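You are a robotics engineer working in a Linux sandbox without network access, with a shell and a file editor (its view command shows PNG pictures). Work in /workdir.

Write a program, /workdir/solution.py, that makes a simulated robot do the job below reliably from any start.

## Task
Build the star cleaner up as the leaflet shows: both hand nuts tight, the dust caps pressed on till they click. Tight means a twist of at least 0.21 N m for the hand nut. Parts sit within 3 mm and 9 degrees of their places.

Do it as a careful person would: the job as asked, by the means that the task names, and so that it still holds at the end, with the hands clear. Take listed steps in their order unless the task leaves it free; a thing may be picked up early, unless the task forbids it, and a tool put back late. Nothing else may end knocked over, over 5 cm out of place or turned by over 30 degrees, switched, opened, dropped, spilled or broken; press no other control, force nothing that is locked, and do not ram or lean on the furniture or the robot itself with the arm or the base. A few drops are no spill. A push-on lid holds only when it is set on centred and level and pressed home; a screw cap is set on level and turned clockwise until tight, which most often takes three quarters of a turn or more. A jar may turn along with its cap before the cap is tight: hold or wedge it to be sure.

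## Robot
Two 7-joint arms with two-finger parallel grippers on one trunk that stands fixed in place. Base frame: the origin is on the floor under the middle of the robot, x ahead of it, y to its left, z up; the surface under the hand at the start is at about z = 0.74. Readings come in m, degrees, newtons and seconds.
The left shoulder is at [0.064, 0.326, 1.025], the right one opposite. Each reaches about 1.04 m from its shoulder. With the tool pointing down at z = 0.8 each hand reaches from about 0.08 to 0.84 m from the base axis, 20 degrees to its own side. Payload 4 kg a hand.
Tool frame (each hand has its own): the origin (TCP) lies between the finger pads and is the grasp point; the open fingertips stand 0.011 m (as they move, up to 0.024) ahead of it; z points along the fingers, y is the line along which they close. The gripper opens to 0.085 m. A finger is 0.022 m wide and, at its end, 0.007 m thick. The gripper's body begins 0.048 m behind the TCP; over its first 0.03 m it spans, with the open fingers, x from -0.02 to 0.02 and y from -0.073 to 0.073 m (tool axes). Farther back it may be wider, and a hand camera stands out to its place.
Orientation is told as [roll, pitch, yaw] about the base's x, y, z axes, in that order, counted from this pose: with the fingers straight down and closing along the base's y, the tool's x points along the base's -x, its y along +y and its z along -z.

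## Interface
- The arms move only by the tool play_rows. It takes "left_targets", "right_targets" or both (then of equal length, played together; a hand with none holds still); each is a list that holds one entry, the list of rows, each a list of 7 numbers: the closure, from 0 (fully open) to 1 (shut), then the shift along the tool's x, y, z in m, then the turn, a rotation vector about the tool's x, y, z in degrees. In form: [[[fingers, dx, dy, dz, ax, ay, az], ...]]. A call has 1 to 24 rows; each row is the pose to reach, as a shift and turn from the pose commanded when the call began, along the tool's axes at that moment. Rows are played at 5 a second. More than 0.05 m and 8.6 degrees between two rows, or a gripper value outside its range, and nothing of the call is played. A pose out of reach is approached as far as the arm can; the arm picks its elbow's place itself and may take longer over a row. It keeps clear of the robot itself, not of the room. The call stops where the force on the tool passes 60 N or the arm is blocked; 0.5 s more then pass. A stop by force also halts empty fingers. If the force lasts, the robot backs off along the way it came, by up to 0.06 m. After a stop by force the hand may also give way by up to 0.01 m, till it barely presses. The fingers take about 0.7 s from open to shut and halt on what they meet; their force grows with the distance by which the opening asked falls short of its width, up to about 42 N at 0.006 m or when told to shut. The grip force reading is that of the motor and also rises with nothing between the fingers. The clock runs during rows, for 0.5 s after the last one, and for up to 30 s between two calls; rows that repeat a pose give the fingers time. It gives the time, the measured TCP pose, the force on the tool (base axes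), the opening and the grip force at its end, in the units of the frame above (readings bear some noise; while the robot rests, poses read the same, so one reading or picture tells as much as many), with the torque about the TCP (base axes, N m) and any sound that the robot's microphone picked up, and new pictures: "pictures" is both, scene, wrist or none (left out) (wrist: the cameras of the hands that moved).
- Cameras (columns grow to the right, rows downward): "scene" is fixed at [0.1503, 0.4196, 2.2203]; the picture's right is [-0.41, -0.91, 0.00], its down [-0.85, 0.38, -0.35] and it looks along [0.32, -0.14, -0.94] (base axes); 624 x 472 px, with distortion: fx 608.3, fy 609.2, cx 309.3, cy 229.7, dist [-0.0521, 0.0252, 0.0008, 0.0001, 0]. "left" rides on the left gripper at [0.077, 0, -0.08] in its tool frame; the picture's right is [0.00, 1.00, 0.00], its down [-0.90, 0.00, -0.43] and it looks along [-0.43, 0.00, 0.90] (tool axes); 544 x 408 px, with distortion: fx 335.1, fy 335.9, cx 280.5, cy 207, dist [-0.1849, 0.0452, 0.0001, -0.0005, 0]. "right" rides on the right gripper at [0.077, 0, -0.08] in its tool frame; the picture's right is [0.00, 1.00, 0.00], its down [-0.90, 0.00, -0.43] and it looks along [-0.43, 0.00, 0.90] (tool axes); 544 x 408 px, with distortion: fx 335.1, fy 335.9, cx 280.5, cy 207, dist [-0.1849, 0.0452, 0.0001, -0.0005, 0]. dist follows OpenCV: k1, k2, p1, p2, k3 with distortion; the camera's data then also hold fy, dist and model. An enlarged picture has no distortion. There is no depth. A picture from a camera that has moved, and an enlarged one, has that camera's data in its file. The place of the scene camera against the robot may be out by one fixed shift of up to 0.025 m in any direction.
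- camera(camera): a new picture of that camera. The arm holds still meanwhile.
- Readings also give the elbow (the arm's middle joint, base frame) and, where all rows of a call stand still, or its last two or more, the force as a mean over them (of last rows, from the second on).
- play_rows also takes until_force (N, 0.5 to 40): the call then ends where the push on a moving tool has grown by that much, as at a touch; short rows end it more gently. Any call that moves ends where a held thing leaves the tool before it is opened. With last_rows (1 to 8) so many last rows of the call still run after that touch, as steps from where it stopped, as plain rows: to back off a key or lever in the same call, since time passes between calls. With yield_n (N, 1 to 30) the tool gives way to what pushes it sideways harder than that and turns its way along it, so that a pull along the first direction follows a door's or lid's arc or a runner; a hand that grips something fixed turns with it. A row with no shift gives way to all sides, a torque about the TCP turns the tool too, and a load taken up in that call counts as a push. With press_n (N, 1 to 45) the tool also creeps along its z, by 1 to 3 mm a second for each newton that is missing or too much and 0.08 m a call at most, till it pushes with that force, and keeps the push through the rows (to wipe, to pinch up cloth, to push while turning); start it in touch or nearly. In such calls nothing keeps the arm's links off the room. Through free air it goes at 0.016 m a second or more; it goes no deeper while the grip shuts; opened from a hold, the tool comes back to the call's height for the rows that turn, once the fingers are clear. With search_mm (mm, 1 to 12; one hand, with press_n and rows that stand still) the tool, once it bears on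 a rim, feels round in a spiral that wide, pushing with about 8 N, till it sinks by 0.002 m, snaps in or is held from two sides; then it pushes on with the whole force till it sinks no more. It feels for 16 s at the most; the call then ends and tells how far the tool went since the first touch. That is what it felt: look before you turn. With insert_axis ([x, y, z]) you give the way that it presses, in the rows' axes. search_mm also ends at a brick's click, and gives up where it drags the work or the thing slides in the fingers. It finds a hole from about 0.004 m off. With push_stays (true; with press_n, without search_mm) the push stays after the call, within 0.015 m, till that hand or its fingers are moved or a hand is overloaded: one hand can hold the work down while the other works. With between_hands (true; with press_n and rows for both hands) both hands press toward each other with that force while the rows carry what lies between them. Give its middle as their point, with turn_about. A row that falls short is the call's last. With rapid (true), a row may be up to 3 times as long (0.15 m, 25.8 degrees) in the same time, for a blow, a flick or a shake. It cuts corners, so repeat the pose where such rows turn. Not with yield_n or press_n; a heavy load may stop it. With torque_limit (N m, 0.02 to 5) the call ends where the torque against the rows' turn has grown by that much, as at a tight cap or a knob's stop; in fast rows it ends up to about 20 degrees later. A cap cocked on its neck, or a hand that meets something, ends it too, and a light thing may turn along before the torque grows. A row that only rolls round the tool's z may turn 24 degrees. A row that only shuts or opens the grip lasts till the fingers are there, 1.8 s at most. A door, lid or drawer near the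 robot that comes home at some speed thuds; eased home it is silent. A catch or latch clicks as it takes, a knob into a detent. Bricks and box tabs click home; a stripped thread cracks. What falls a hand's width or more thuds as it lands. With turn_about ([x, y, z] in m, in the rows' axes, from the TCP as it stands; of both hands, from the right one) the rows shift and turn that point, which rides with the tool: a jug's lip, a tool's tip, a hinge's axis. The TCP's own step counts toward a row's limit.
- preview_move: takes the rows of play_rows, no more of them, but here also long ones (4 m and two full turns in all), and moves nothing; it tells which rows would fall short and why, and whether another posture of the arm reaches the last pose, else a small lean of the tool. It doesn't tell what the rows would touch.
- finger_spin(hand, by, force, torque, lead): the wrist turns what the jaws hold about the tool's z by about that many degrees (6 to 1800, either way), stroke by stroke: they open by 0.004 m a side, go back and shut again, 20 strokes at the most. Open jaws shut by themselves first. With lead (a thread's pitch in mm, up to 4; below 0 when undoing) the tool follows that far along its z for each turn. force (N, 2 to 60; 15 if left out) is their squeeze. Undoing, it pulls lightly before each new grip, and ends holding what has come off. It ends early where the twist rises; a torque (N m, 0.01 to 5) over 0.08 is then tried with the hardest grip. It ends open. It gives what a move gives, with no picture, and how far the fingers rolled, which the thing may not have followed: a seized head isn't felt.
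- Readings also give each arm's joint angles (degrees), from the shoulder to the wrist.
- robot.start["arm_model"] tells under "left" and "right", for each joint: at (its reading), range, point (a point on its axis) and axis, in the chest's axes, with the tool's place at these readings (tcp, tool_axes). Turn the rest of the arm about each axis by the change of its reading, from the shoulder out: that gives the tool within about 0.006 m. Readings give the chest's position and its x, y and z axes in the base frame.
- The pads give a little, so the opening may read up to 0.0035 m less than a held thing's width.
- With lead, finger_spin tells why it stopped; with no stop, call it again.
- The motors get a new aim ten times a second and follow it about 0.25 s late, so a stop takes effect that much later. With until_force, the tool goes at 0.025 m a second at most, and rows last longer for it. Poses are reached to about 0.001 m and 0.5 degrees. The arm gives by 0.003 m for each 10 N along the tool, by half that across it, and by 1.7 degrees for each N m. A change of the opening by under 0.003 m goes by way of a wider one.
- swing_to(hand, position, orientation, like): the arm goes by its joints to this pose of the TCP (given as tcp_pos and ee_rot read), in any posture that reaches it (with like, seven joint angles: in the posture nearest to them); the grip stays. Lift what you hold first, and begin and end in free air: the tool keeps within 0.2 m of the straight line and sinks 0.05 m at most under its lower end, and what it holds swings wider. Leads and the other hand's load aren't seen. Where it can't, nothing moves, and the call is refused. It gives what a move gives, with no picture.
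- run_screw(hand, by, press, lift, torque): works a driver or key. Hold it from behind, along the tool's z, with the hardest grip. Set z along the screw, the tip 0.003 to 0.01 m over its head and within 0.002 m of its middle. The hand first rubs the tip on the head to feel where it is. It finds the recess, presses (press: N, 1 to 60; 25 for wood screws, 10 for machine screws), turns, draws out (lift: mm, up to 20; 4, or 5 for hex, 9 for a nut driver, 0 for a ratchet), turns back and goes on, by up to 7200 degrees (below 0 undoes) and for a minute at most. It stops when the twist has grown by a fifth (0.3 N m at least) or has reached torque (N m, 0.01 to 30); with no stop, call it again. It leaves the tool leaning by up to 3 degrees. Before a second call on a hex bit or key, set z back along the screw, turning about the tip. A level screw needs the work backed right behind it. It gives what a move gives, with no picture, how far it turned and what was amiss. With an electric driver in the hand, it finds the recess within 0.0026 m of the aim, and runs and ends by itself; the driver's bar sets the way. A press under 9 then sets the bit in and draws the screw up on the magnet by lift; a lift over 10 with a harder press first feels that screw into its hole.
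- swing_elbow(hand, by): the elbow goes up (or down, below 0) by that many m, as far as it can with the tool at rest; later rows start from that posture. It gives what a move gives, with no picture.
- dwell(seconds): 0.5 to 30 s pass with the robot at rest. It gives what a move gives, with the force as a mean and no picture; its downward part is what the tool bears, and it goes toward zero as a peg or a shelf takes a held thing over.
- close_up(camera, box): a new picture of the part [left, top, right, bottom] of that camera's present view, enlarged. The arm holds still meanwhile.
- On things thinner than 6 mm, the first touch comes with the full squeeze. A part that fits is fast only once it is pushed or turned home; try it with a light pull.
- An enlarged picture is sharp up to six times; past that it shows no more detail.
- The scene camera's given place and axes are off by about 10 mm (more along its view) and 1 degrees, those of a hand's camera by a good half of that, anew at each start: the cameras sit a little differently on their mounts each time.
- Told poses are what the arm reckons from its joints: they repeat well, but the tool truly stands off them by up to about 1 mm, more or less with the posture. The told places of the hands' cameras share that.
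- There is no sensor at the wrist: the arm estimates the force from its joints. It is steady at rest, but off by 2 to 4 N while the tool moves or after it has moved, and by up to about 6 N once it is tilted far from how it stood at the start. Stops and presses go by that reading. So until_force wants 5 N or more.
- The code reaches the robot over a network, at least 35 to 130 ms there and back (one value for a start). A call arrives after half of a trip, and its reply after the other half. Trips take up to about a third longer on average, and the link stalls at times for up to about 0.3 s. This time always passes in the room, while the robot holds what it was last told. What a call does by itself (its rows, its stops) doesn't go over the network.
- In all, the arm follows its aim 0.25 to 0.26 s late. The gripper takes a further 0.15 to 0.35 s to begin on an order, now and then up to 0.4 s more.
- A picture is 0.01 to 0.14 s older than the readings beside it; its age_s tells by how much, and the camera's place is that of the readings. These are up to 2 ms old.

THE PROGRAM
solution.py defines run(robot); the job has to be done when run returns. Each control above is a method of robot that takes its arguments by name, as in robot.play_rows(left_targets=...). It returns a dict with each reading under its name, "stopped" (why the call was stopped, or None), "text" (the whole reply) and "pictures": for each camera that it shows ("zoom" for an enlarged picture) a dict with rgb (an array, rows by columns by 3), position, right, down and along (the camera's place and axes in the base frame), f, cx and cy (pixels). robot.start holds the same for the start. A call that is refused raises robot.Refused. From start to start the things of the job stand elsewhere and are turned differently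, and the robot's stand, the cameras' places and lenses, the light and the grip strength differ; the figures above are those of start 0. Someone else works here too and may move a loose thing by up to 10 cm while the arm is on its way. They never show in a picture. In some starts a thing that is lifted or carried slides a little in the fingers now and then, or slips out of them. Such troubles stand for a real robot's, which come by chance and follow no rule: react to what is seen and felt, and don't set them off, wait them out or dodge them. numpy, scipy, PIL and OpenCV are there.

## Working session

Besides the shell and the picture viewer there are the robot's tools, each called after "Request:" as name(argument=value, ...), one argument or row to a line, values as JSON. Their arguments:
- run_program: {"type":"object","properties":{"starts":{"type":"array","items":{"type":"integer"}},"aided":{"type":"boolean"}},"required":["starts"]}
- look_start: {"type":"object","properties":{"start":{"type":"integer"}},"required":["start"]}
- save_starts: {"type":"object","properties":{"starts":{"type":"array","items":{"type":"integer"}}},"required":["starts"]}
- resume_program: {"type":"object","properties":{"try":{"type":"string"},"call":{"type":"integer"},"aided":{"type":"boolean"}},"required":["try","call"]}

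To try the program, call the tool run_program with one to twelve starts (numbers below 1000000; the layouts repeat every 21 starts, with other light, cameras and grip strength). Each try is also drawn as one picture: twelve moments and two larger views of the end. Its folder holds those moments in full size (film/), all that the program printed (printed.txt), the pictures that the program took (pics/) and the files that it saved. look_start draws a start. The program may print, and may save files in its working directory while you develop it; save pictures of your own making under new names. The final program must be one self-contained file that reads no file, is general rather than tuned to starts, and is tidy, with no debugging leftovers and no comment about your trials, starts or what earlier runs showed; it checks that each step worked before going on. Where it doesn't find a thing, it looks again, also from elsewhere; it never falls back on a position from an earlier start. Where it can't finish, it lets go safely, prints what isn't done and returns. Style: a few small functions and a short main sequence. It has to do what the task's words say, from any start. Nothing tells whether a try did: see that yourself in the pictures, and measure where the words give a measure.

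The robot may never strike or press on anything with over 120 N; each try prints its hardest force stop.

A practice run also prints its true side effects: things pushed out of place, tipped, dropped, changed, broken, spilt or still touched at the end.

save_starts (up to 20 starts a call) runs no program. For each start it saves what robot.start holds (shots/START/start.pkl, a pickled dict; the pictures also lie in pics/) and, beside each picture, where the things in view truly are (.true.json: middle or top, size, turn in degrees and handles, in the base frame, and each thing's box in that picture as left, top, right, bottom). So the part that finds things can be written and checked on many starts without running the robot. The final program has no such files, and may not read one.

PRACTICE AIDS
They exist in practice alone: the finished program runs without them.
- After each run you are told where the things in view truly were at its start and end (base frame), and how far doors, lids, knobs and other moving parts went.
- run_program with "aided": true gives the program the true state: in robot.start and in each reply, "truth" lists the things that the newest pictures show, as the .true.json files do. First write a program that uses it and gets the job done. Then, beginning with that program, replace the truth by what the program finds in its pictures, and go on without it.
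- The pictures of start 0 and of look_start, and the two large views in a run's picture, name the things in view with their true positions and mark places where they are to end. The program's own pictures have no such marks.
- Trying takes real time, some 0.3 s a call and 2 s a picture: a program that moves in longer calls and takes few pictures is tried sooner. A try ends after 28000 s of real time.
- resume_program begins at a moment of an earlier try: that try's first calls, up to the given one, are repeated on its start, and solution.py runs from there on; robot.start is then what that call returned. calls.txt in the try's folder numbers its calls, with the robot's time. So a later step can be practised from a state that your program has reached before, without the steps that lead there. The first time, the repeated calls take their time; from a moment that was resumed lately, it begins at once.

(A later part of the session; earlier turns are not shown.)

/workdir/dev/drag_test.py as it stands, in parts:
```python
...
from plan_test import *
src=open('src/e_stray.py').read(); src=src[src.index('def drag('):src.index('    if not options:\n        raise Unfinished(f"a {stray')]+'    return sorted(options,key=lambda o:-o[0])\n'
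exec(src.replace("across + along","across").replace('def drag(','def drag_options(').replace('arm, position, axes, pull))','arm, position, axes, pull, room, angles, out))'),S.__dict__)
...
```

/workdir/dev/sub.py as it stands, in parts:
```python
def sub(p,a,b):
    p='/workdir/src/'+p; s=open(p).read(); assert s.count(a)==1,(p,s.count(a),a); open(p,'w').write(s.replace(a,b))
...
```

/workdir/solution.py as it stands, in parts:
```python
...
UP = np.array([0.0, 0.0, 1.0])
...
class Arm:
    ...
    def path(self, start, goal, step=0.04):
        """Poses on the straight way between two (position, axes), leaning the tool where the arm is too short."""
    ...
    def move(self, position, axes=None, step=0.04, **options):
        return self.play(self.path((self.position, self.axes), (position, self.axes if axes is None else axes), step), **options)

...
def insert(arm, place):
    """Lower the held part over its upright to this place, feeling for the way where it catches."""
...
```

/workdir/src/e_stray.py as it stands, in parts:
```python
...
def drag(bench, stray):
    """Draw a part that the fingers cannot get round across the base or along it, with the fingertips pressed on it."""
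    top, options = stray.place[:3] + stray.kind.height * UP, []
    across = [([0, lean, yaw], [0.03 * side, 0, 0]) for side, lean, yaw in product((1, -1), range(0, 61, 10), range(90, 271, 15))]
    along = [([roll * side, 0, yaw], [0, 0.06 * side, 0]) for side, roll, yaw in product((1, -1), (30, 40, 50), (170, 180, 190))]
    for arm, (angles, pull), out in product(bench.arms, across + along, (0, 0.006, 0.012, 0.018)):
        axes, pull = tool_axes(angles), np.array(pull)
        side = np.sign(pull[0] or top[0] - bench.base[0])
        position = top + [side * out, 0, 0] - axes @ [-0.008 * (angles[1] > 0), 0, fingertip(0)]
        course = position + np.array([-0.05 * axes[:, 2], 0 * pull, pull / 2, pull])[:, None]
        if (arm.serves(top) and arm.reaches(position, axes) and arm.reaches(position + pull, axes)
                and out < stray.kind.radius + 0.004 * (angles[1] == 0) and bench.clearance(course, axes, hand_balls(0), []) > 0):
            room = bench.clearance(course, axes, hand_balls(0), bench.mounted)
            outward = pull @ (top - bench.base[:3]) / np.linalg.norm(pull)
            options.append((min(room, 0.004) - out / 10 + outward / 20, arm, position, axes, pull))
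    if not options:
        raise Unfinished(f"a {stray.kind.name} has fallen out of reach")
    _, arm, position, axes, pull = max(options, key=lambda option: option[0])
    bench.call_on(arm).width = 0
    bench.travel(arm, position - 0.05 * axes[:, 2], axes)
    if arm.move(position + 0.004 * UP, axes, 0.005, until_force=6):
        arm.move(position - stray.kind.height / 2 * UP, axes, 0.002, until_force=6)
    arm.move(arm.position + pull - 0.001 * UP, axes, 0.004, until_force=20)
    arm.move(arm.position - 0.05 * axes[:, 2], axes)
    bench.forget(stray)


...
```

```bash
cd /workdir; cat src/b_shapes.py src/c_vision.py
```

```text
def rim(corners, z, face=1, hole=False, closed=True, spacing=0.002):
    """Edge points round a face that looks up (1) or down (-1): place, direction, and the normals of face and wall."""
    corners = np.c_[corners, np.broadcast_to(z, len(corners))]
    points = []
    for a, b in zip(corners, np.roll(corners, -1, 0) if closed else corners[1:]):
        count, way = max(1, round(np.linalg.norm(b - a) / spacing)), (b - a) / np.linalg.norm(b - a)
        points += [[a + (b - a) * (k + 0.5) / count, way, face * UP, np.cross(way, UP) * (not hole)] for k in range(count)]
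    return np.array(points)


def round_wall(radius, foot, top):
    """Edge points of a round wall; they only show where they lie on its outline."""
    return np.array([[turn(yaw) @ [radius, 0, z], UP, turn(yaw - 7.5)[:, 0], turn(yaw + 7.5)[:, 0]]
                     for yaw in range(0, 360, 15) for z in np.arange(foot + 0.001, top, 0.0015)])


def circle(radius, count=40, y=0.0, phase=0.0):
    angles = np.radians(phase) + np.arange(count) * 2 * np.pi / count
    return np.c_[radius * np.cos(angles), y + radius * np.sin(angles)]


def rectangle(half_x, half_y):
    return np.array([(1, 1), (-1, 1), (-1, -1), (1, -1)]) * [half_x, half_y]


def prism(corners, foot, top, **options):
    return np.vstack([rim(corners, top, **options), rim(corners, foot, -1, **options)])


def wheel_edges():
    arm = np.array([(15, -7.1), (43, -4.1), (46, -1.7), (46, 1.7), (43, 4.1), (15, 7.1)]) / 1000
    arms = [prism(arm @ turn(yaw)[:2, :2].T, 0.002, 0.012, closed=False, spacing=0.004) for yaw in range(0, 360, 60)]
    return np.vstack(arms + [rim(circle(0.00843, 6, phase=30), 0.014, hole=True, spacing=0.001)])


def nut_edges():
    lobes = 0.0152 + 0.0008 * np.cos(np.arange(48) * np.pi / 3)
    return np.vstack([prism(circle(lobes, 48), 0.006, 0.019), rim(circle(0.0045, 32), 0.019, hole=True)])


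def bar_edges():
    holes = [rim(circle(radius, 20, y)[:, ::-1], 0.012, hole=True)
             for radius, y in ((0.0045, -POST), (0.0055, -SHAFT), (0.0055, SHAFT), (0.0045, POST))]
    return np.vstack(holes + [prism(rectangle(0.116, 0.016), 0, 0.012, spacing=0.005)])


@dataclass(eq=False)
class Kind:
    """A kind of part.  Its yaw points along a wheel's arm, a nut's lobe or the bar."""
    name: str
    edges: np.ndarray
    height: float
    radius: float           # of its outline round its middle (the bar: round its centre line)
    width: float            # the opening at which the fingers hold it
    period: float = 0       # the turn after which it looks the same; 0 if it is round
    grip_yaw: float = 0     # the tool's yaw against its own in a good grip
    half_length: float = 0
    proper: object = None   # for the shape of a part that lies askew: its kind, its spin and its tilt
    spin: float = 0
    tilt: float = 0

    def __post_init__(self):
        self.proper = self.proper or self
        self.tipping = Rotation.from_euler("zy", [self.spin, -self.tilt], degrees=True).as_matrix()


SHAFT, POST = 0.033, 0.100      # the uprights stand this far to either side of the base's middle
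DECK, SHOULDER, PIN_TOP = TABLE + 0.040, TABLE + 0.126, TABLE + 0.152
ORANGE = Kind("orange star wheel", wheel_edges(), 0.014, 0.046, 0.0584, 60)
BLUE = Kind("blue star wheel", wheel_edges(), 0.014, 0.046, 0.0584, 60)
WHEELS = ORANGE, BLUE
RING = Kind("spacer ring", np.vstack([prism(circle(0.0152), 0, 0.014), rim(circle(0.0085), 0.014, hole=True)]), 0.014, 0.015, 0.030)
BAR = Kind("bridge bar", bar_edges(), 0.012, 0.018, 0.032, 180, half_length=0.104)
NUT = Kind("hand nut", nut_edges(), 0.019, 0.016, 0.0293, 45, 22.5)
CAP = Kind("dust cap", prism(circle(0.0107), 0, 0.015), 0.018, 0.011, 0.0216)
UNDERSIDES = {
    RING: [round_wall(0.0152, 0, 0.014), rim(circle(0.0085), 0, -1, True)],
    CAP: [round_wall(0.0107, 0, 0.015), rim(circle(0.0055), 0, -1, True)],
    NUT: [round_wall(0.0155, 0.006, 0.019), rim(circle(0.009), 0, -1), rim(circle(0.003, 20), 0, -1, True)]}
NEEDED = {ORANGE: 3, BLUE: 3, RING: 6, BAR: 1, NUT: 2, CAP: 2}
POST_EDGES = np.vstack([rim(circle(0.0087), 0.1257), rim(circle(0.003, 20), 0.1512)])
SHAFT_EDGES = np.vstack([rim(circle(0.0081, 6), 0.122, spacing=0.001), rim(circle(0.0036, 24), 0.1493)])
UPRIGHT_EDGES = np.vstack([edges + np.outer([1, 0, 0, 0], [0, side * y, 0])
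                           for edges, y in ((POST_EDGES, POST), (SHAFT_EDGES, SHAFT)) for side in (1, -1)])
BASE_EDGES = np.vstack([prism(rectangle(0.05, 0.12), 0.004, 0.038, spacing=0.006), UPRIGHT_EDGES])
LEAFLET_SIZE = np.array([0.144, 0.21, 0.26])        # it leans back: its depth, half its width, its height
LEAFLET_EDGES = rim(rectangle(*LEAFLET_SIZE[:2]).clip([0, -1]), np.array([1, 0, 0, 1]) * LEAFLET_SIZE[2] + 0.002,
                    closed=False, spacing=0.005)


def ways_to_lie(kind):
    """The shapes in which a fallen part may come to rest."""
    spins, most = (0, 30) if kind in WHEELS else [kind.grip_yaw], 180 if kind in (NUT, CAP) else 90
    for spin, tilt in [(0, 0), *product(spins, range(15, most + 1, 15))]:
        shape = replace(kind, spin=spin, tilt=tilt)
        shape.edges = np.vstack([kind.edges, *UNDERSIDES.get(kind, [])]) @ shape.tipping.T
        shape.edges[:, 0] -= [*shape.tipping[:2, 2] * kind.height / 2, shape.edges[:, 0, 2].min() if tilt else 0]
        shape.height = shape.edges[:, 0, 2].max()
        yield shape


LEAST_CONTRAST = 0.025
SLOPE_UNIT = 1e-4


def placed(points, places):
    """The points (n, 3) of a thing for each of its places (k, 4)."""
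    places = np.atleast_2d(places)
    cos, sin = np.cos(np.radians(places[:, 3:])), np.sin(np.radians(places[:, 3:]))
    x, y, z = points.T
    return np.stack([cos * x - sin * y, sin * x + cos * y, z + 0 * cos], -1) + places[:, None, :3]


@lru_cache(24)
def slopes(view, softness):
    """How the blurred picture's three colours change along its rows and its columns, in SLOPE_UNITs."""
    sigma = 0.8 * np.exp(softness / 6)
    image = cv2.GaussianBlur(view.light(), (0, 0), sigma) * np.float32(sigma / 8 / SLOPE_UNIT)
    return np.dstack([cv2.Sobel(image, -1, 1, 0), cv2.Sobel(image, -1, 0, 1)]).round().astype(np.int16)


def edge_contrast(view, edges, places, blur):
    """How much the picture changes across each edge point (columns) for each of the places (rows)."""
    middle = np.mean(places, 0)
    points, ways, *normals = np.moveaxis(edges @ turn(middle[3]).T, 1, 0)
    points, ahead = points + middle[:3], points + middle[:3] + 1e-4 * ways
    sight = view.camera()[0] - points
    pixels = view.project(points)
    face, wall = (np.sum(normal * sight, -1) > 0 for normal in normals)
    sharp = np.sum(normals[0] * normals[1], -1) < 0.5
    shown = ((face != wall) | (face & sharp)) & view.inside(pixels)
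    if not shown.any():
        return np.zeros((len(places), 1))
    along = (view.project(ahead) - pixels)[shown]
    along = (along / np.linalg.norm(along, axis=1, keepdims=True)).astype(np.float32)
    sigma = blur * view.picture["f"] / np.linalg.norm(sight, axis=1).mean()
    image, contrast = slopes(view, max(0, round(6 * np.log(sigma / 0.8)))), []
    for some in portions(places):
        slope = view.sample(image, placed(edges[shown, 0], some))
        across = slope[..., :3] * along[:, 1:] - slope[..., 3:] * along[:, :1]
        lengthwise = slope[..., :3] * along[:, :1] + slope[..., 3:] * along[:, 1:]
        contrast.append(np.linalg.norm(across, axis=-1) - np.linalg.norm(lengthwise, axis=-1))
    return np.maximum(np.vstack(contrast), 0) * SLOPE_UNIT


def fit(views, edges, place, spans, rounds=3, count=9):
    """Shift a thing along the spans (rows of x, y, z, yaw) till its edges lie on those of the pictures.

    Returns the place and the share of the edge points that have an edge of a picture under them.
    """
    spans = np.array([span for span in spans if np.any(span)], float)
    steps = np.array(list(product(np.linspace(-1, 1, count), repeat=len(spans))))
    for _ in range(rounds):
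        places = place + steps @ spans
        blur = np.abs(spans[:, :3]).max() / (count - 2)
        contrasts = [edge_contrast(view, edges, places, blur) for view in views]
        best = sum(np.sqrt(contrast).sum(1) for contrast in contrasts).argmax()
        place, spans = places[best], spans * 3 / count
    return place, np.mean(np.hstack([contrast[best] for contrast in contrasts]) > LEAST_CONTRAST)


def fit_part(view, kind, place, span=0.006):
    twist = np.degrees(span / (kind.radius + kind.half_length)) if kind.period else 0
    return fit([view], kind.edges, place, np.diag([span, span, 0, min(twist, kind.period / 2)]))


HUES = {ORANGE: (-48, 20), CAP: (-85, 15), BLUE: (122, 30)}
GRID_STEP = 0.0015
GRID = np.stack(np.meshgrid(np.arange(0.24, 1.0, GRID_STEP), np.arange(-1, 1, GRID_STEP), TABLE + 0.015, indexing="ij"), -1)[:, :, 0]


def shades(view):
    """The picture's brightness and tint (red and blue against green), all 0 on the bare table."""
    light = view.light()
    image = np.dstack([light.mean(-1), light[..., ::2] - light[..., 1:2]])
    table = view.sample(image, GRID[::3, ::3])
    return image - np.median(table[(table[..., 0] > 1) & (np.linalg.norm(table[..., 1:], axis=-1) < 0.3)], 0)


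def coloured(shade, kind):
    """Where these shades are those of this kind of part."""
    vivid = np.linalg.norm(shade[..., 1:], axis=-1) > 0.33
    if kind in HUES:
        hue, spread = HUES[kind]
        return vivid & (np.abs(wrap(np.degrees(np.arctan2(shade[..., 2], shade[..., 1])) - hue)) < spread)
    return ~vivid & (shade[..., 0] < -0.45 if kind is NUT else shade[..., 0] > 0.17)


def disc(inner, outer, window):
    half = round(window / GRID_STEP)
    radius = np.hypot(*np.mgrid[-half:half + 1, -half:half + 1]) * GRID_STEP
    return ((radius >= inner) & (radius <= outer)).astype(np.float32)


def likeness(image, pattern):
    """For each spot, how much the image around it looks like the pattern.  The added grain keeps plain areas low."""
    grain = np.indices(image.shape).sum(0) % 2 * 0.05
    score = cv2.matchTemplate((image + grain).astype(np.float32), pattern, cv2.TM_CCOEFF_NORMED)
    return np.pad(score, [(size // 2, size // 2) for size in pattern.shape])


def peaks(score, least):
    """The spots, as x + iy, where the score peaks."""
    return GRID[(score == maximum_filter(score, 15)) & (score > least)] @ [1, 1j, 0]


def guesses(view):
    """Kinds and rough places of what looks like a part on the table."""
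    top = view.sample(shades(view), GRID)
    brightness, masks = top[..., 0], {kind: coloured(top, kind) for kind in (*WHEELS, CAP, NUT)}
    for kind in WHEELS:
        points = GRID[masks[kind]] @ [1, 1j, 0]
        for middle in peaks(likeness(masks[kind], disc(0, 0.03, 0.045)), 0.4):
            for _ in range(3):
                near = points[np.abs(points - middle) < 0.05]
                middle = near.mean()
            arms = np.sum((near - middle) ** 6 / (np.abs(near - middle) ** 5 + 1e-15))
            yield kind, middle, np.angle(arms, deg=True) / 6
    for kind, image, inner, least in ((CAP, masks[CAP], 0, 0.6), (NUT, masks[NUT], 0, 0.62), (RING, brightness, 0.0085, 0.45)):
        for middle in peaks(likeness(image, disc(inner, kind.radius + 0.001, kind.radius + 0.005)), least):
            yield kind, middle, 0
    holes = peaks(likeness(-brightness, disc(0, 0.005, 0.011)), 0.55)
    for a, b in zip(*np.nonzero(np.triu(np.abs(np.abs(holes[:, None] - holes) - 2 * SHAFT) < 0.005))):
        middle, way = (holes[a] + holes[b]) / 2, (holes[b] - holes[a]) / np.abs(holes[b] - holes[a])
        if any(np.abs(holes - middle - end * way).min() < 0.006 for end in (-POST, POST)):
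            yield BAR, middle, np.angle(way, deg=True)


@dataclass(eq=False)
class Part:
    kind: Kind
    place: np.ndarray
    quality: float = 1.0

    def outline(self):
        return placed(self.kind.edges[::5, 0], self.place)[0]

    def offsets(self, points):
        """How far the points are from its axis (the bar: its centre line), and how far above its foot."""
        x, y, z = np.moveaxis((points - self.place[:3]) @ turn(self.place[3]), -1, 0)
        return np.hypot(np.maximum(np.abs(x) - self.kind.half_length, 0), y), z

    def distance(self, points):
        aside, above = self.offsets(points)
        return outside(aside - self.kind.radius, above - self.kind.height, -above)

    def overlaps(self, other):
        """Whether the two cannot both be there.  A small part may lie between a wheel's arms."""
        return any(a.offsets(b.place[:3])[0] < min(a.kind.radius, 0.028) for a, b in ((self, other), (other, self)))


def find_parts(view, known=()):
    """The parts on the table that the view shows.  The known ones are looked for where they were, too."""
    tries = [Part(kind, np.array([middle.real, middle.imag, TABLE, yaw])) for kind, middle, yaw in guesses(view)]
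    found = [Part(part.kind, *fit_part(view, part.kind, part.place, 0.007))
             for part in tries + list(known) if view.inside(view.project(part.outline())).mean() > 0.8]
    kept = []
    for part in sorted(found, key=lambda part: -part.quality):
        if part.quality > 0.76 and not any(part.overlaps(other) for other in kept):
            kept.append(part)
    return kept


def find_base(view):
    """The most likely place of the green base, and how well it fits there."""
    pattern = np.pad(np.ones((round(0.11 / GRID_STEP) | 1, round(0.25 / GRID_STEP) | 1), np.float32), 12)
    score = likeness(np.clip(-view.sample(shades(view), GRID)[..., 1:].max(-1), 0, 0.1) * 10, pattern)
    middle = GRID.reshape(-1, 3)[score.argmax()]
    sight = view.camera()[0] - middle
    middle += sight * (DECK - 0.005 - middle[2]) / sight[2]
    place, quality = fit([view], BASE_EDGES, np.r_[middle[:2], TABLE, 0], np.diag([0.024, 0.024, 0, 10]), 4)
    return place, quality * (score.max() > 0.5)


def find_leaflet(views, base):
    """The place of the leaflet, which stands behind the base."""
    fits = [fit(views, LEAFLET_EDGES, base + [ahead, aside, 0, 0], np.diag([0.016, 0.02, 0, 7]))
            for ahead in (0.125, 0.145, 0.165) for aside in np.linspace(-0.12, 0.12, 9)]
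    return max(fits, key=lambda found: found[1] - found[0][0])[0]


def calibrate(arm, views):
    """Work out how the hand's camera sits on its mount from where the same parts show in different views.

    Returns whether enough sightings agree.
    """
    for _ in range(2):
        tops, sightings = [], []
        for view in views:
            for part in find_parts(view):
                top = part.place[:3] + part.kind.height * UP
                index = next((k for k, other in enumerate(tops) if np.linalg.norm(other - top) < 0.025), len(tops))
                tops += [top] * (index == len(tops))
                sightings.append((view, index, view.project(top)))
        if len(sightings) - len(tops) < 5:
            return False
        tops = np.array(tops)

        def misses(values):
            tops[:, :2] = values[6:].reshape(-1, 2)
            pixels = [view.project(tops[index], values[:6]) - pixel for view, index, pixel in sightings]
            return np.r_[np.ravel(pixels), values[:6] * 20]

        start = np.r_[arm.camera_error, tops[:, :2].ravel()]
        result = least_squares(misses, start, loss="soft_l1", f_scale=0.4, x_scale=1e-3)
        arm.camera_error = result.x[:6]
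    return np.percentile(np.abs(result.fun), 80) < 1
```

```bash
cd /workdir; cat src/d_bench.py src/e_handling.py
```

```text
class Bench:
    """What is known of the table: the base, the leaflet, the loose parts and those already mounted."""

    def __init__(self, arms, base, leaflet):
        self.arms, self.base, self.leaflet = arms, base, leaflet
        self.loose, self.mounted = [], []

    def distance(self, points, parts):
        """How far the points are from the base, the leaflet, the wall behind it and these parts."""
        x, y, z = np.moveaxis((points - self.base[:3]) @ turn(self.base[3]), -1, 0)
        distances = [outside(np.abs(x) - half_x, np.abs(y) - half_y, z - top)
                     for half_x, half_y, top in ((0.058, 0.136, 0.004), (0.05, 0.12, 0.04))]
        aside = np.hypot(x, np.minimum(np.abs(np.abs(y) - SHAFT), np.abs(np.abs(y) - POST)))
        distances += [outside(aside - radius, z + TABLE - top) for radius, top in ((0.009, SHOULDER), (0.005, PIN_TOP))]
        distances.append(0.345 - x)
        x, y, z = np.moveaxis((points - self.leaflet[:3]) @ turn(self.leaflet[3]), -1, 0)
        depth, half_width, height = LEAFLET_SIZE
        distances.append(np.max([(z * depth - x * height) / np.hypot(depth, height), np.abs(y) - half_width, z - height], 0))
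        return np.min(distances + [part.distance(points) for part in parts], 0)

    def others(self, part=None):
        return [other for other in self.loose + self.mounted if other is not part]

    def forget(self, part):
        self.loose = [other for other in self.loose if other is not part]

    def lacks(self, kind):
        return sum(part.kind is kind for part in self.others()) < NEEDED[kind]

    def clearance(self, position, axes, balls, parts):
        return (self.distance(position + balls[:, :3] @ axes.T, parts) - balls[:, 3]).min()

    def hidden(self, view, points, parts):
        """For each point, whether the base, the leaflet, a finger or one of the parts hides it from the camera."""
        sights = points + np.linspace(0.01, 0.95, 80)[:, None, None] * (view.camera()[0] - points)
        balls = hand_balls(view.width)
        balls = balls[balls[:, 2] > -0.06]
        gaps = np.linalg.norm(((sights - view.tool[0]) @ view.tool[1])[..., None, :] - balls[:, :3], axis=-1) - balls[:, 3]
        return (self.distance(sights, parts) < -0.002).any(0) | (gaps.min(-1) < 0.003).any(0)

    def update(self, view):
        """Take in what a view shows, and forget the parts that it shows to be gone.  Returns those seen."""
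        seen = [part for part in find_parts(view, self.loose) if self.hidden(view, part.outline(), self.mounted).mean() < 0.5]
        for part in list(self.loose):
            in_sight = view.inside(view.project(part.outline()), 8) & ~self.hidden(view, part.outline(), self.mounted)
            if in_sight.all() or any(part.overlaps(other) for other in seen):
                self.loose.remove(part)
        self.loose += seen
        return seen

    def route(self, arm, position, axes):
        """Poses that lead over whatever stands in the way, and no higher than that takes."""
        poses = [(arm.position, arm.axes)] + arm.path((arm.position, arm.axes), (position, axes), 0.03)
        balls = hand_balls(arm.width) if arm.grasp is None else arm.grasp.balls(arm.width)
        levels = min(arm.position[2], position[2]) + np.arange(0, 0.4, 0.01)
        points = np.array([[[*at[:2], level] + balls[:, :3] @ tilt.T for level in levels] for at, tilt in poses])
        gaps = np.minimum(self.distance(points, self.others()), points[..., 2] - TABLE - 0.012) - balls[:, 3]
        heights = maximum_filter(levels[np.argmax(gaps.min(-1) > 0.018, 1)], 3)
        heights[[0, -1]] = np.maximum(heights[[0, -1]], [arm.position[2], position[2]])
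        index = np.arange(len(poses))
        heights = (heights - 0.07 * np.abs(index[:, None] - index)).max(1)
        corners = [poses[0]] + [(np.r_[at[:2], height], tilt) for (at, tilt), height in zip(poses, heights)] + [(position, axes)]
        return [pose for leg in zip(corners, corners[1:]) for pose in arm.path(*leg, 0.048)]

    def travel(self, arm, position, axes):
        for attempt in range(3):
            arrived = arm.play(self.route(arm, position, axes))
            arm.check_hold()
            if arrived:
                return
            if arm.met_something():
                arm.move(arm.position + 0.04 * UP)
                break
            if attempt == 1:
                arm.unfold()
        raise Setback(f"the {arm.name} arm did not get through")

    def park(self, arm):
        self.travel(arm, arm.home, tool_axes([0, 0, arm.easy_yaw(arm.home)]))

    def call_on(self, arm):
        """Get the other arm out of the way."""
        for other in self.arms:
            if other is not arm and np.linalg.norm(other.position - other.home) > 0.02:
                self.park(other)
        return arm

    def arm_for(self, position):
        return self.call_on(self.arms[int(position[1] < 0)])

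    def overlook(self, x, y):
        arm = self.arm_for((x, y))
        self.travel(arm, *arm.overlook(x, y))
        return arm.look()

    def look_for(self, position):
        self.update(self.overlook(np.clip(position[0] - 0.03, 0.38, 0.72), position[1]))

    def sweep(self, shift=0.0):
        """Views of the whole work area."""
        spots = [(x + shift, self.base[1] + y + shift) for x, order in ((0.38, 1), (0.70, -1)) for y in (0.36, 0.12, -0.12, -0.36)[::order]]
        return [self.overlook(x, y) for x, y in sorted(spots, key=lambda spot: spot[1] < 0)]

    def look_down(self, arm, place, height, yaw, aside=0.0):
        axes = tool_axes([0, 0, yaw])
        self.travel(arm, np.r_[place[:2], height] + aside * axes[:, 1], axes)
        return arm.look()

    def learn_camera(self, arm, views):
        """Look at a part from all round, and calibrate the arm's camera with these and the given views."""
        anchors = [part.place for view in views for part in find_parts(view)
                   if arm.reaches(part.place[:3] + 0.2 * UP, TOOL_DOWN) and self.distance(part.place[:3], []) > 0.06]
        for anchor in sorted(anchors, key=lambda place: np.hypot(place[0] - 0.45, place[1] - 0.2 * arm.side))[:9:3]:
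            self.call_on(arm)
            views = views + [self.look_down(arm, anchor, height, arm.easy_yaw(anchor) + yaw, aside)
                             for yaw, height, aside in ((-90, 0.95, 0.05), (-90, 0.84, 0), (0, 0.88, -0.05), (0, 0.88, 0.05),
                                                        (90, 0.84, 0), (90, 0.95, -0.05))]
            if calibrate(arm, views):
                return
        raise Unfinished(f"the {arm.name} camera could not be calibrated")

    def learn_uprights(self, arm):
        """Find the base as this arm's own camera and joints see it, from right above the uprights that it serves."""
        uprights = [place for place in (upright(self.base, offset) for offset in (POST, SHAFT, -SHAFT, -POST))
                    if arm.side == (-1 if place[1] < 0 else 1)]
        views = [self.look_down(self.call_on(arm), place, PIN_TOP + 0.055, arm.mount_yaw) for place in uprights]
        if views:
            views.append(self.look_down(arm, uprights[0] + [0, arm.side * 0.06, 0, 0], PIN_TOP + 0.055, arm.mount_yaw))
            arm.base, quality = fit(views, UPRIGHT_EDGES, self.base, np.diag([0.006, 0.006, 0.003, 1.5]), 4)
            if quality < 0.4:
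                raise Unfinished("the shafts and posts could not be made out")


def upright(base, offset):
    return base + np.r_[turn(base[3]) @ [0, offset, 0], 0]


def set_up(arms):
    """Find the base, the leaflet and the parts, and calibrate the cameras."""
    for arm in arms:
        arm.unfold()
    for y in (0.12, -0.12, 0.36, -0.36, 0.6, -0.6):
        arm = arms[int(y < 0)]
        arm.move(*arm.overlook(0.68, y))
        base, quality = find_base(arm.look())
        arm.move(arm.home, tool_axes([0, 0, arm.easy_yaw(arm.home)]))
        if quality > 0.3:
            break
    else:
        raise Unfinished("the base was not found")
    bench = Bench(arms, base, base + [0.13, 0, 0, 0])
    middle = bench.overlook(base[0] - 0.01, base[1])
    bench.base = find_base(middle)[0]
    views = bench.sweep() + [middle]
    behind = sorted(views, key=lambda view: np.linalg.norm(view.tool[0] - middle.tool[0]))[:3]
    bench.leaflet = find_leaflet(behind, bench.base)
    for arm in arms[::-1]:
        own = [view for view in views if view.arm is arm]
        bench.learn_camera(arm, own or [bench.overlook(0.45, 0.01 * arm.side)])
    bench.base = next((place for place, quality in map(find_base, behind) if quality > 0.7), None)
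    if bench.base is None:
        raise Unfinished("the base could not be made out")
    bench.leaflet = find_leaflet(behind, bench.base)
    for view in views:
        bench.update(view)
    for arm in arms:
        bench.learn_uprights(arm)
    return bench


@dataclass(eq=False)
class Grasp:
    """A way for an arm to take a part."""
    arm: Arm
    part: Part
    twist: float            # the tool's yaw less the part's
    width: float            # of the part between the fingers
    room: float = 0.016     # how much wider the fingers open
    shift: tuple = (0, 0, 0)
    lean: float = 0         # about the line along which the fingers close
    score: float = 0

    def pose(self, place):
        """The tool's pose when the part is at this place."""
        sin, cos, yaw = np.sin(np.radians(self.lean)), np.cos(np.radians(self.lean)), place[3] + self.twist
        offset = np.add([0.015 * sin, 0, fingertip(self.width) * cos + 0.011 * sin + 0.003], self.shift)
        return place[:3] + turn(yaw) @ offset, tool_axes([0, self.lean, yaw])

    def balls(self, width):
        """The hand and the part in it."""
        position, axes = self.pose(self.part.place)
        outline = (self.part.outline() - position) @ axes
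        return np.vstack([hand_balls(width), np.c_[outline, np.full(len(outline), 0.002)]])


def holds(kind, any_way):
    """Ways to hold a part: a grasp's twist, width, room and shift, and the most that it may lean."""
    wheel = kind.proper in WHEELS
    ways = [(kind.width, room, 0, 0, (9 if wheel else 42) * any_way) for room in (0.016, 0.009) if not wheel or kind.tilt < 20]
    if any_way and wheel:       # by one of its arms
        ways += [(0.010, 0.012, x, z, 42) for x in (0.034, -0.034) for z in (-0.001, 0.003) if kind.tilt < 70]
    elif any_way:
        ways += [(kind.width, 0.009, x, 0.004, 42) for x in (0, 0.006, -0.006)]
    step = 15 if not kind.period or (kind.proper is NUT and (any_way or kind.tilt)) else kind.period
    for twist, (width, room, x, z, most) in product(kind.grip_yaw + np.arange(0, 360, step), ways):
        along, closing, _ = (kind.tipping @ turn(twist)).T
        twist = np.degrees(np.arctan2(-closing[0], closing[1]))
        shift = x * along @ turn(twist)
        shift[2] = z + max(0, shift[2] + kind.height / 2 - 0.012)
        if abs(closing[2]) < 0.45 and (any_way or kind.tilt != 90 or abs(twist) < 90):
            yield twist, width, room, shift, most


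def grasps(bench, arm, part, any_way=False, obstacles=()):
    """The grasps of a part that the arm reaches with the hand clear of everything else, best first.

    Unless any way will do, they are those with an upright hand, with which the part can be mounted or tipped up.
    """
    found, slack = [], 4 * (any_way and part.kind is BAR)
    near = [other for other in bench.others(part) + list(obstacles) if other.distance(part.place[:3]) < 0.15]

    def feasible(grasp):
        position, axes = grasp.pose(part.place)
        unease = abs(wrap(part.place[3] + grasp.twist - arm.easy_yaw(part.place)))
        if unease > 130 or not arm.reaches(position, axes, slack):
            return False
        clearance = bench.clearance(position, axes, hand_balls(grasp.width + grasp.room), near)
        off_centre = min(np.linalg.norm(grasp.shift), 0.008)
        grasp.score = min(clearance, 0.012) + grasp.room / 2 - off_centre / 4 - grasp.lean / 4000 - unease / 40000
        return clearance > 0.0015

    for *hold, most in holds(part.kind, any_way) if arm.serves(part.place) else ():
        found += islice(filter(feasible, (Grasp(arm, part, *hold, lean) for lean in range(0, most + 1, 3))), 2)
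    return sorted(found, key=lambda grasp: -grasp.score)


def look_again(bench, arm, part, position, axes):
    """Look at a part from above this pose of the hand; returns it as it lies now."""
    bench.call_on(arm)
    for rise in (0.08, 0.18):
        bench.travel(arm, position + rise * UP, axes)
        view = arm.look()
        for fresh in bench.update(view):
            if fresh.kind is part.kind and np.linalg.norm(fresh.place[:2] - part.place[:2]) < 0.02:
                fresh.place = fit_part(view, fresh.kind, fresh.place, 0.002)[0]
                return fresh
    raise Setback(f"the {part.kind.name} is not where it was", part)


def take(bench, grasp, least=-0.003, most=0.003):
    """Close on the part and lift it.  The opening may differ from the grasp's width by least to most."""
    arm, part = bench.call_on(grasp.arm), grasp.part
    position, axes = grasp.pose(part.place)
    arm.width = grasp.width + grasp.room
    bench.travel(arm, position + 0.04 * UP, axes)
    arm.move(position, axes, 0.005, until_force=8)
    arrived = np.linalg.norm(arm.measured()[0] - position) < max(most, 0.004)
    if arrived:
        arm.grip(0)
    if not arrived or not max(grasp.width + least, 0.004) < arm.reading("opening") < grasp.width + most:
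        arm.grip(grasp.width + grasp.room)
        arm.move(position + 0.05 * UP, axes)
        raise Setback(f"the fingers did not close on the {part.kind.name}", part)
    bench.forget(part)
    arm.grasp, grasp.width = grasp, min(grasp.width, arm.reading("opening") + 0.003)
    arm.move(position + 0.035 * UP, axes, 0.012)
    arm.check_hold()
    return grasp


def pick(bench, planned, any_way=False):
    """Look closely at the part, and take it in about the planned way."""
    arm, yaw = planned.arm, planned.part.place[3] + planned.twist
    arm.width = planned.width + planned.room
    part = look_again(bench, arm, planned.part, *planned.pose(planned.part.place))
    options = grasps(bench, arm, part, any_way)
    if not options:
        raise Setback(f"there is no room to take the {part.kind.name}", part)
    grasp = max(options, key=lambda option: option.score - abs(wrap(part.place[3] + option.twist - yaw)) / 20000)
    return take(bench, grasp, most=0.012 if any_way else 0.003)


def free_place(bench, grasp, user, obstacles=()):
    """The nearest free place where the held part can be set down, and be taken again by the user with an upright hand."""
    arm, kind = grasp.arm, grasp.part.kind
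    spots = [np.array([x, y, TABLE]) for x in np.arange(0.32, 0.8, 0.02) for y in bench.base[1] + np.arange(-0.46, 0.47, 0.02)]
    spots = [spot for spot in spots if arm.serves(spot) and user.serves(spot, 0.03) and user.reaches(spot + 0.15 * UP, TOOL_DOWN)]
    spots = np.array(sorted(spots, key=lambda spot: np.linalg.norm(spot - arm.position)))
    others = bench.others() + list(obstacles)
    for room in (0.035, 0.02, 0.01):
        for spot in spots[bench.distance(spots, others) > kind.radius + room]:
            for yaw in arm.easy_yaw(spot) - grasp.twist + np.array([0, 30, -30, 60, -60, 90][:3 if grasp.lean > 45 else 6]):
                part = Part(kind, np.r_[spot, yaw])
                position, axes = grasp.pose(part.place)
                folded = grasp.lean > 45 and np.linalg.norm(position - HAND_LENGTH * axes[:, 2] - arm.shoulder) < 0.33
                if (arm.reaches(position + 0.04 * UP, axes) and not folded and part.outline()[:, 0].min() > 0.27
                        and bench.distance(part.outline(), others).min() > room
                        and bench.clearance(position, axes, hand_balls(grasp.width + grasp.room), others) > 0.008
                        and any(again.score > 0.012 for again in grasps(bench, user, part, False, obstacles))):
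                    return part
    raise Unfinished(f"there is no free place for the {kind.name}")


def let_go(arm, rise):
    grasp, arm.grasp = arm.grasp, None
    arm.grip(arm.reading("opening") + min(grasp.room, 0.012))
    arm.move(arm.position + rise * UP, step=0.02)


def put_down(bench, arm, user, obstacles=()):
    part = free_place(bench, arm.grasp, user, obstacles)
    position, axes = arm.grasp.pose(part.place)
    bench.travel(arm, position + 0.035 * UP, axes)
    arm.move(position + 0.0005 * UP, axes, 0.005, until_force=8)
    arm.check_hold()
    let_go(arm, 0.05)
    bench.loose.append(part)
    return part


def rake_pose(arm, bar):
    """Where the open fingers stand behind a far bar, and the way along which they pull it."""
    yaw = arm.easy_yaw(bar.place) + wrap(bar.place[3] + 90 - arm.easy_yaw(bar.place), 180)
    way = turn(yaw)[:, 0]
    for lean in range(10, 46, 3):
        sin, cos, tip = np.sin(np.radians(lean)), np.cos(np.radians(lean)), fingertip(FULL_WIDTH)
        position = bar.place[:3] - way * (0.036 + 0.011 * cos - tip * sin) + (tip * cos + 0.011 * sin + 0.003) * UP
        if arm.reaches(position, tool_axes([0, lean, yaw]), 1):
            break
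    return position, tool_axes([0, lean, yaw]), way


def rake(bench, bar):
    """Draw a bar that lies too far off for a grasp nearer, with the open fingers."""
    arm = bench.arm_for(bar.place)
    arm.width = FULL_WIDTH
    position, axes, way = rake_pose(arm, bar)
    bar = look_again(bench, arm, bar, position + 0.09 * way + 0.04 * UP, axes)
    position, axes, way = rake_pose(arm, bar)
    pulls = []
    for slant in (0, 10, -10, 20, -20, 30, -30):
        for length in np.arange(0.02, 0.25, 0.01):
            moved = Part(BAR, bar.place + np.r_[turn(slant) @ way * length, 0])
            if bench.distance(moved.outline(), []).min() < min(0.008, bench.distance(bar.outline(), []).min()):
                break
            pulls.append((np.linalg.norm(arm.shortfall(moved.place[:3] + 0.1 * UP, TOOL_DOWN)) + 10 * length + abs(slant) / 10, moved))
    if not pulls or bench.clearance(position, axes, hand_balls(FULL_WIDTH), bench.others(bar)) < 0.002:
        raise Unfinished("the bridge bar is out of reach")
    moved = min(pulls, key=lambda pull: pull[0])[1]
    bench.travel(arm, position + 0.04 * UP, axes)
    if arm.move(position, axes, 0.005, until_force=8):
        arm.move(position + 0.018 * way, axes, 0.005, until_force=15)
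        arm.move(arm.position + (moved.place - bar.place)[:3], axes, 0.005, until_force=15)
    arm.move(arm.position + 0.05 * UP - 0.004 * way)
    bench.forget(bar)
    bench.look_for(moved.place)


def bring_near(bench, parts, user, obstacles=()):
    """Move one of the parts toward a place where the user can take it with an upright hand."""
    options = [grasp for part in parts for arm in bench.arms for grasp in grasps(bench, arm, part, True)[:1]]
    beside_base = [part for part in parts if (np.abs(part.place - bench.base)[:2] < [0.13, 0.18]).all()]
    if not options and parts[0].kind is BAR and not beside_base:
        return rake(bench, parts[0])
    if not options:
        blockers = [other for other in bench.loose if any(other is not part and other.distance(part.place[:3]) < 0.08 for part in parts)]
        options = [grasp for part in blockers for arm in bench.arms for grasp in grasps(bench, arm, part, True)[:1]]
        obstacles = [*obstacles, *(Part(ORANGE, part.place) for part in parts)]
    if not options and beside_base:
        drag(bench, beside_base[0])
        return bench.look_for(beside_base[0].place)
    if not options:
        raise Unfinished(f"no {parts[0].kind.name} is within reach")
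    grasp = pick(bench, max(options, key=lambda grasp: grasp.score + 0.002 * (grasp.arm is user)), True)
    put_down(bench, grasp.arm, user if grasp.lean < 14 else grasp.arm, obstacles)


def fetch(bench, arm, kind):
    """Get a part of this kind into the arm's hand, with the hand upright."""
    for _ in range(5):
        if not any(part.kind is kind for part in bench.loose):
            recover(bench, kind)
        parts = [part for part in bench.loose if part.kind is kind]
        if not parts:
            raise Unfinished(f"no {kind.name} was found")
        options = [grasp for part in parts for grasp in grasps(bench, arm, part)[:1]]
        if options:
            return pick(bench, max(options, key=lambda grasp: grasp.score + grasp.part.place[1] * arm.side / 50))
        bring_near(bench, parts, arm)
    raise Setback(f"no {kind.name} could be brought within reach")
```

```bash
cd /workdir; cat src/f_job.py; cat dev/x_behind.py; cat dev/mk.sh; cat dev/sub.py
```

```text
NUT_TORQUE = 0.5
PITCH = 0.00125
LOWEST_TCP = PIN_TOP - 0.046        # below this the gripper's body would meet the pin
SEARCH = [(0, 0, 0), (0, 0, 0), (0, 1.2, 0), (0, -1.2, 0), (1, 0, 0), (-1, 0, 0), (0, 0, 4), (0, 0, -4),
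          (0, 2.4, 0), (0, -2.4, 0), (2, 0, 0), (-2, 0, 0)]         # x and y in mm, and yaw


def plan():
    """The leaflet's steps: the kind of part, its upright's offset to the left of the base's middle, and its height."""
    pairs = [((ORANGE, SHAFT), (RING, -SHAFT)), ((BLUE, -SHAFT), (RING, SHAFT))] * 3
    stacks = [(kind, offset, DECK + level * RING.height) for level, pair in enumerate(pairs) for kind, offset in pair]
    return stacks + [(BAR, 0, SHOULDER)] + [(kind, side * offset, SHOULDER + BAR.height)
                                            for kind, offset in ((NUT, POST), (CAP, SHAFT)) for side in (1, -1)]


def seat(base, kind, offset, height):
    return Part(kind, upright(base, offset) + [0, 0, height - TABLE, 90])


def check_grasp(arm):
    """See how the part sits in the fingers, and allow for it."""
    grasp, kind = arm.grasp, arm.grasp.part.kind
    view = arm.look()
    position, axes = view.tool
    yaw = tool_angles(axes)[2]
    expected = np.r_[0, 0, 0, yaw - grasp.twist]
    expected[:3] = position - grasp.pose(expected)[0]
    edges = kind.edges[np.abs((placed(kind.edges[:, 0], expected)[0] - position) @ axes[:, 1]) < kind.width / 2 + 0.002]
    spans = [np.r_[0.005 * axes[:, 0], 0], np.r_[0.002 * axes[:, 1], 0], [0, 0, 0.006, 0],
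             [0, 0, 0, np.degrees(0.003 / (kind.radius + kind.half_length)) * bool(kind.period)]]
    place, quality = fit([view], edges, expected - [0, 0, 0.002, 0], spans, 4)
    if quality < 0.6:
        raise Setback(f"the {kind.name} sits askew in the fingers")
    grasp.shift -= (place - expected)[:3] @ turn(yaw)
    grasp.twist -= (place - expected)[3]


def insert(arm, place):
    """Lower the held part over its upright to this place, feeling for the way where it catches."""
    for dx, dy, twist in SEARCH:
        position, axes = arm.grasp.pose(place + [dx / 1000, dy / 1000, 0, twist])
        arm.move(np.r_[position[:2], arm.position[2]], axes)
        arm.move(position, axes, 0.004, until_force=9)
        arm.check_hold()
        miss = arm.measured()[0] - position
        if miss[2] < 0.0045:
            return
        if not (dx or dy or twist):         # the chamfers push the hand the right way
            place = place + np.r_[miss[:2], 0, 0]
        arm.move(arm.position + 0.004 * UP)
    raise Setback(f"the {arm.grasp.part.kind.name} does not go on")


def find_seated(bench, arm, goal):
    """The part's place if it is seen to sit where it belongs, else None."""
    spans = np.diag([0.001, 0.001, 0.005, {ORANGE: 6, BLUE: 6, NUT: 22}.get(goal.kind, 0)])
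    for aside in (0, 0.03, -0.03):
        view = bench.look_down(arm, goal.place, PIN_TOP + 0.055, arm.mount_yaw, aside)
        place, quality = fit([view], goal.kind.edges, goal.place, spans)
        if quality > (0.56 if goal.kind is BAR else 0.68) and abs(place[2] - goal.place[2]) < 0.0055:
            return place


def holds_twist(bench, arm, goal):
    """Whether the nut is down on the bar and stands a firm twist."""
    place = find_seated(bench, arm, goal)
    if place is None:
        return False
    twist = arm.mount_yaw - place[3] + wrap(place[3] + NUT.grip_yaw - arm.mount_yaw, NUT.period)
    grasp = Grasp(arm, goal, twist, NUT.width, shift=0.002 * UP)
    position, axes = grasp.pose(np.r_[goal.place[:3], place[3]])
    arm.move(position, axes, 0.005, until_force=8)
    arm.grip(0)
    arm.play([(arm.position, turn(-angle) @ arm.axes) for angle in np.arange(1, 21)], torque_limit=NUT_TORQUE)
    tight = bool(arm.reply["stopped"])
    arm.grip(NUT.width + 0.014)
    return tight


def tighten(bench, arm, goal):
    """Run the held nut, which rests on its stud, down till it is tight."""
    arm.grasp, foot = None, goal.place[2] + 0.0075
    for _ in range(8):
        text = arm.call("finger_spin", hand=arm.name, by=1080, lead=1000 * PITCH, torque=NUT_TORQUE)
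        arm.width = arm.reading("opening")
        foot = max(goal.place[2], foot - float(re.search(r"rolled: (\S+)", text)[1]) / 360 * PITCH)
        if "twist" in text and holds_twist(bench, arm, goal):
            return
        position = Grasp(arm, goal, 0, NUT.width).pose(np.r_[goal.place[:2], foot + 0.002, 0])[0]
        arm.move(position, tool_axes([0, 0, tool_angles(arm.axes)[2]]), 0.005, until_force=8)
    raise Unfinished("a hand nut does not get tight")


def press_home(arm, place):
    """Press the held cap on till it clicks."""
    for force in (12, 15, 19, 24, 30):
        if "snap" in arm.reply["text"]:
            return
        arm.move(np.r_[arm.position[:2], arm.grasp.pose(place)[0][2] - 0.03], step=0.002, until_force=force)
        arm.check_hold()
    if "snap" not in arm.reply["text"]:
        raise Setback("the dust cap did not click")


def set_on(bench, arm, goal):
    """Fetch a part, bring it to its place, fasten it if it is a nut or a cap, and let go."""
    kind, grasp = goal.kind, fetch(bench, arm, goal.kind)
    place = np.r_[goal.place[:3], arm.mount_yaw - grasp.twist]
    if kind in (*WHEELS, BAR):
        place[3] += wrap(goal.place[3] - place[3], kind.period)
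    bench.travel(arm, *grasp.pose(np.r_[place[:2], PIN_TOP + 0.012, place[3]]))
    check_grasp(arm)
    short = max(0.006 * (kind in (NUT, CAP)), LOWEST_TCP - grasp.pose(place)[0][2])
    insert(arm, place + [0, 0, short, 0])
    if kind is NUT:
        return tighten(bench, arm, goal)
    if kind is CAP:
        press_home(arm, place)
    let_go(arm, PIN_TOP + 0.04 - arm.position[2])


def mount(bench, kind, offset, height):
    """Do a step of the leaflet, and see that the part is in its place."""
    arm = bench.arm_for(upright(bench.base, offset))
    goal = seat(arm.base, kind, offset, height)
    try:
        set_on(bench, arm, goal)
    except Setback:     # a part that slips out right over its upright may slide down to its place
        if arm.grasp or kind in (NUT, CAP) or np.linalg.norm(arm.position[:2] - goal.place[:2]) > 0.025:
            raise
    if find_seated(bench, arm, goal) is None:
        raise Setback(f"the {kind.name} is not in its place", goal)
    bench.mounted.append(goal)


def make_room(bench, steps):
    """Move the parts away that the finished work would shut in."""
    finished = [seat(bench.base, *step) for step in steps]
    for part in list(bench.loose):
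        if not any(grasp.score > 0.008 for arm in bench.arms for grasp in grasps(bench, arm, part, True, finished)):
            if bench.distance(part.place[:3], []) < 0.1 and part.kind is not BAR:
                bring_near(bench, [part], bench.arms[int(bench.base[1] < 0)], finished)
                return make_room(bench, steps)


def persist(bench, action, *arguments):
    """Try an action till it works.  After a setback, empty the hands and see where the part has got to."""
    part = None
    for _ in range(12):
        try:
            for arm in bench.arms:
                if arm.grasp:
                    part = put_down(bench, arm, arm)
            if part:
                bench.forget(part)
                recover(bench, part.kind.proper, part.place)
                part = None
            return action(bench, *arguments)
        except Setback as setback:
            print(f"Setback: {setback}.")
            part, last = setback.part or part, setback
    raise Unfinished(last)


def withdraw(bench, troubles):
    """Leave both hands empty and clear of the work."""
    for arm in sorted(bench.arms, key=lambda arm: arm.grasp is None):
        if arm.grasp:
            with suppress(*troubles):
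                put_down(bench, arm, arm)
        with suppress(*troubles):
            bench.park(arm)


def run(robot):
    troubles = Setback, Unfinished, robot.Refused
    bench, steps = None, plan()
    try:
        bench = set_up([Arm(robot, "left", 1), Arm(robot, "right", -1)])
        persist(bench, make_room, steps)
        while steps:
            persist(bench, mount, *steps[0])
            del steps[0]
        print("The star cleaner is built.")
    except troubles as trouble:
        print(f"Not finished: {trouble}. Not yet in place:", ", ".join(kind.name for kind, _, _ in steps))
    if bench:
        withdraw(bench, troubles)


# practice only: let nuts and caps go right behind the base
DROPS = []
_travel = Bench.travel
def _t(self, arm, position, axes):
    who = traceback.extract_stack()[-2].name
    if arm.grasp and who == 'set_on' and len(self.mounted) not in DROPS and len(self.mounted) > 12:
        DROPS.append(len(self.mounted))
        y = self.base[1] + arm.side * (0.02, 0.06, 0.04, 0.0)[len(self.mounted) - 13]
        for z in np.arange(0.77, 0.95, 0.005):
            p, a = arm.path((arm.position, arm.axes), (np.array([self.base[0] + 0.074, y, z]), tool_axes([0, 0, 180])))[-1]
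            if self.clearance(p, a, hand_balls(arm.grasp.width + 0.012), self.mounted) > 0.004: break
        _travel(self, arm, p, a)
        print('DROP', arm.grasp.part.kind.name, arm.position - self.base[:3])
        arm.grip(arm.grasp.width + 0.012); arm.move(arm.position + 0.04 * UP); arm.grip(0)
        arm.check_hold()
    return _travel(self, arm, position, axes)
Bench.travel = _t
#!/bin/bash
cd /workdir; cat src/*.py dev/rec.py > solution.py; python3 -m pyflakes solution.py 2>/dev/null | head; python3 -c "import ast;ast.parse(open('solution.py').read())"; date
def sub(p,a,b):
    p='/workdir/src/'+p; s=open(p).read(); assert s.count(a)==1,(p,s.count(a),a); open(p,'w').write(s.replace(a,b))
def cut(p,a,b,new):
    """replace from the text a up to (not including) the text b"""
    p='/workdir/src/'+p; s=open(p).read(); i=s.index(a); j=s.index(b,i+1) if b else len(s); open(p,'w').write(s[:i]+new+s[j:])
```

```bash
cd /workdir; python3 - <<'E'
import sys; sys.path.insert(0,'dev')
from sub import *
sub('e_stray.py',"""    arm.move(arm.position + pull - 0.001 * UP, axes, 0.004, until_force=20)
""","""    pressed = arm.position - 0.003 * UP
    arm.move(pressed, axes)
    arm.move(pressed + pull, axes, 0.004, until_force=20)
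""")
E
cat dev/rec.py; cat src/*.py dev/rec.py dev/x_behind.py > solution.py; ls runs | tail -5; grep -n "DROP\|drag" runs/028_start110/log.txt | head -40
```

```text
import builtins, copy, pickle, time, traceback
SHOTS, LOG, ARMS = [], open('log.txt', 'w'), []
np.set_printoptions(precision=4, suppress=True, linewidth=200)
def now(): return max([a.reply['t'] for a in ARMS] or [0])
def print(*a):
    builtins.print('%6.1f' % now(), *a, file=LOG, flush=True)
    if str(a[0]).startswith(('Not fin', 'The star')): builtins.print(str(a[0])[:120])
def _brief(x):
    if isinstance(x, Arm): return x.name
    if isinstance(x, Kind): return x.name
    if isinstance(x, Part): return '%s%s q%.2f' % (x.kind.name + (' tilt %d' % x.kind.tilt if x.kind.proper is not x.kind else ''), np.round(x.place, 4).tolist(), x.quality)
    if isinstance(x, Grasp): return 'G(%s %s yaw %.0f lean %.0f room %.3f sh %s sc %.4f)' % (x.arm.name, _brief(x.part), (x.twist + x.part.place[3]) % 360, x.lean, x.room, np.round(x.shift, 3), x.score)
    if isinstance(x, Bench): return ''
    if isinstance(x, (list, tuple)): return '[%d]' % len(x)
    return str(x)
def _trace(name):
    f = globals()[name]
    def g(*a, **k):
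        print('>', name, *map(_brief, a))
        r = f(*a, **k)
        if r is not None and name != 'take': print('<', name, _brief(r))
        return r
    globals()[name] = g
for _n in ('pick', 'free_place', 'rake', 'mount', 'calibrate', 'recover', 'set_right', 'take', 'examine', 'drag'): _trace(_n)
_init, _look, _play, _call, _set_up, _run, _fit = Arm.__init__, Arm.look, Arm.play, Arm.call, set_up, run, fit
def fit(views, edges, place, *a, **k):
    r = _fit(views, edges, place, *a, **k)
    who = traceback.extract_stack()[-2].name
    if who in ('check_grasp', 'find_seated', 'learn_uprights', 'find_base'): print(' ', who, np.round((r[0] - place) * [1000, 1000, 1000, 1], 1), '%.2f' % r[1])
    return r
def _i(self, *a): _init(self, *a); ARMS.append(self)
def _rec(self, box=None):
    v = _look(self, box)
    who = [f.name for f in traceback.extract_stack()[-5:-1]]
    g = self.grasp
    SHOTS.append(0)
    pickle.dump(dict(arm=self.name, picture=v.picture, tool=v.tool, width=v.width, error=self.camera_error.copy(), t=self.reply['t'], box=box, who=who, base=self.base,
                     grasp=g and (g.part.kind.name, g.twist, g.lean, g.shift, g.width)), open('view%03d.pkl' % (len(SHOTS) - 1), 'wb'))
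    print('  view', len(SHOTS) - 1, who[-1], self.name, np.round(v.tool[0], 3), np.round(tool_angles(v.tool[1])), self.reading('joint angles'))
    return v
def _extra(self): return [l for l in self.reply['text'].split('\n') if l and not l.startswith(('left', 'right', 'chest', 't:'))]
def _p(self, poses, **o):
    ok = _play(self, poses, **o)
    if not ok or _extra(self): print('  play', self.name, ok, o, _extra(self), 'aim', poses[-1][0], 'at', self.position, self.reading('contact_force'), self.reading('opening'), self.reading('joint angles'))
    return ok
def _c(self, control, **a):
    r = _call(self, control, **a); print(' ', control, _extra(self), self.position); return r
def set_up(arms):
    global BENCH
    b = BENCH = _set_up(arms)
    print('base', b.base, 'leaflet', b.leaflet, [(a.base, a.camera_error) for a in arms])
    print(len(b.loose), [_brief(p) for p in sorted(b.loose, key=lambda p: p.kind.name)])
    return b
def run(robot):
    t = time.process_time()
    try: _run(robot)
    except Exception:
        print(traceback.format_exc()); builtins.print(traceback.format_exc()[-300:])
    print('cpu', time.process_time() - t)
Arm.__init__, Arm.look, Arm.play, Arm.call = _i, _rec, _p, _c
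import resource
_run2 = run
def run(robot):
    _run2(robot)
    print('maxrss MB', resource.getrusage(resource.RUSAGE_SELF).ru_maxrss // 1024, resource.getrlimit(resource.RLIMIT_AS))
027_start115
028_start110
028_start111
028_start113
028_start115
181: 642.6 DROP hand nut [0.074  0.0202 0.0497]
227: 977.7 DROP hand nut [0.0739 0.0602 0.0502]
273:1310.2 DROP dust cap [0.0733 0.0401 0.0501]
312:1432.3 DROP dust cap [0.0739 0.0002 0.0497]
```

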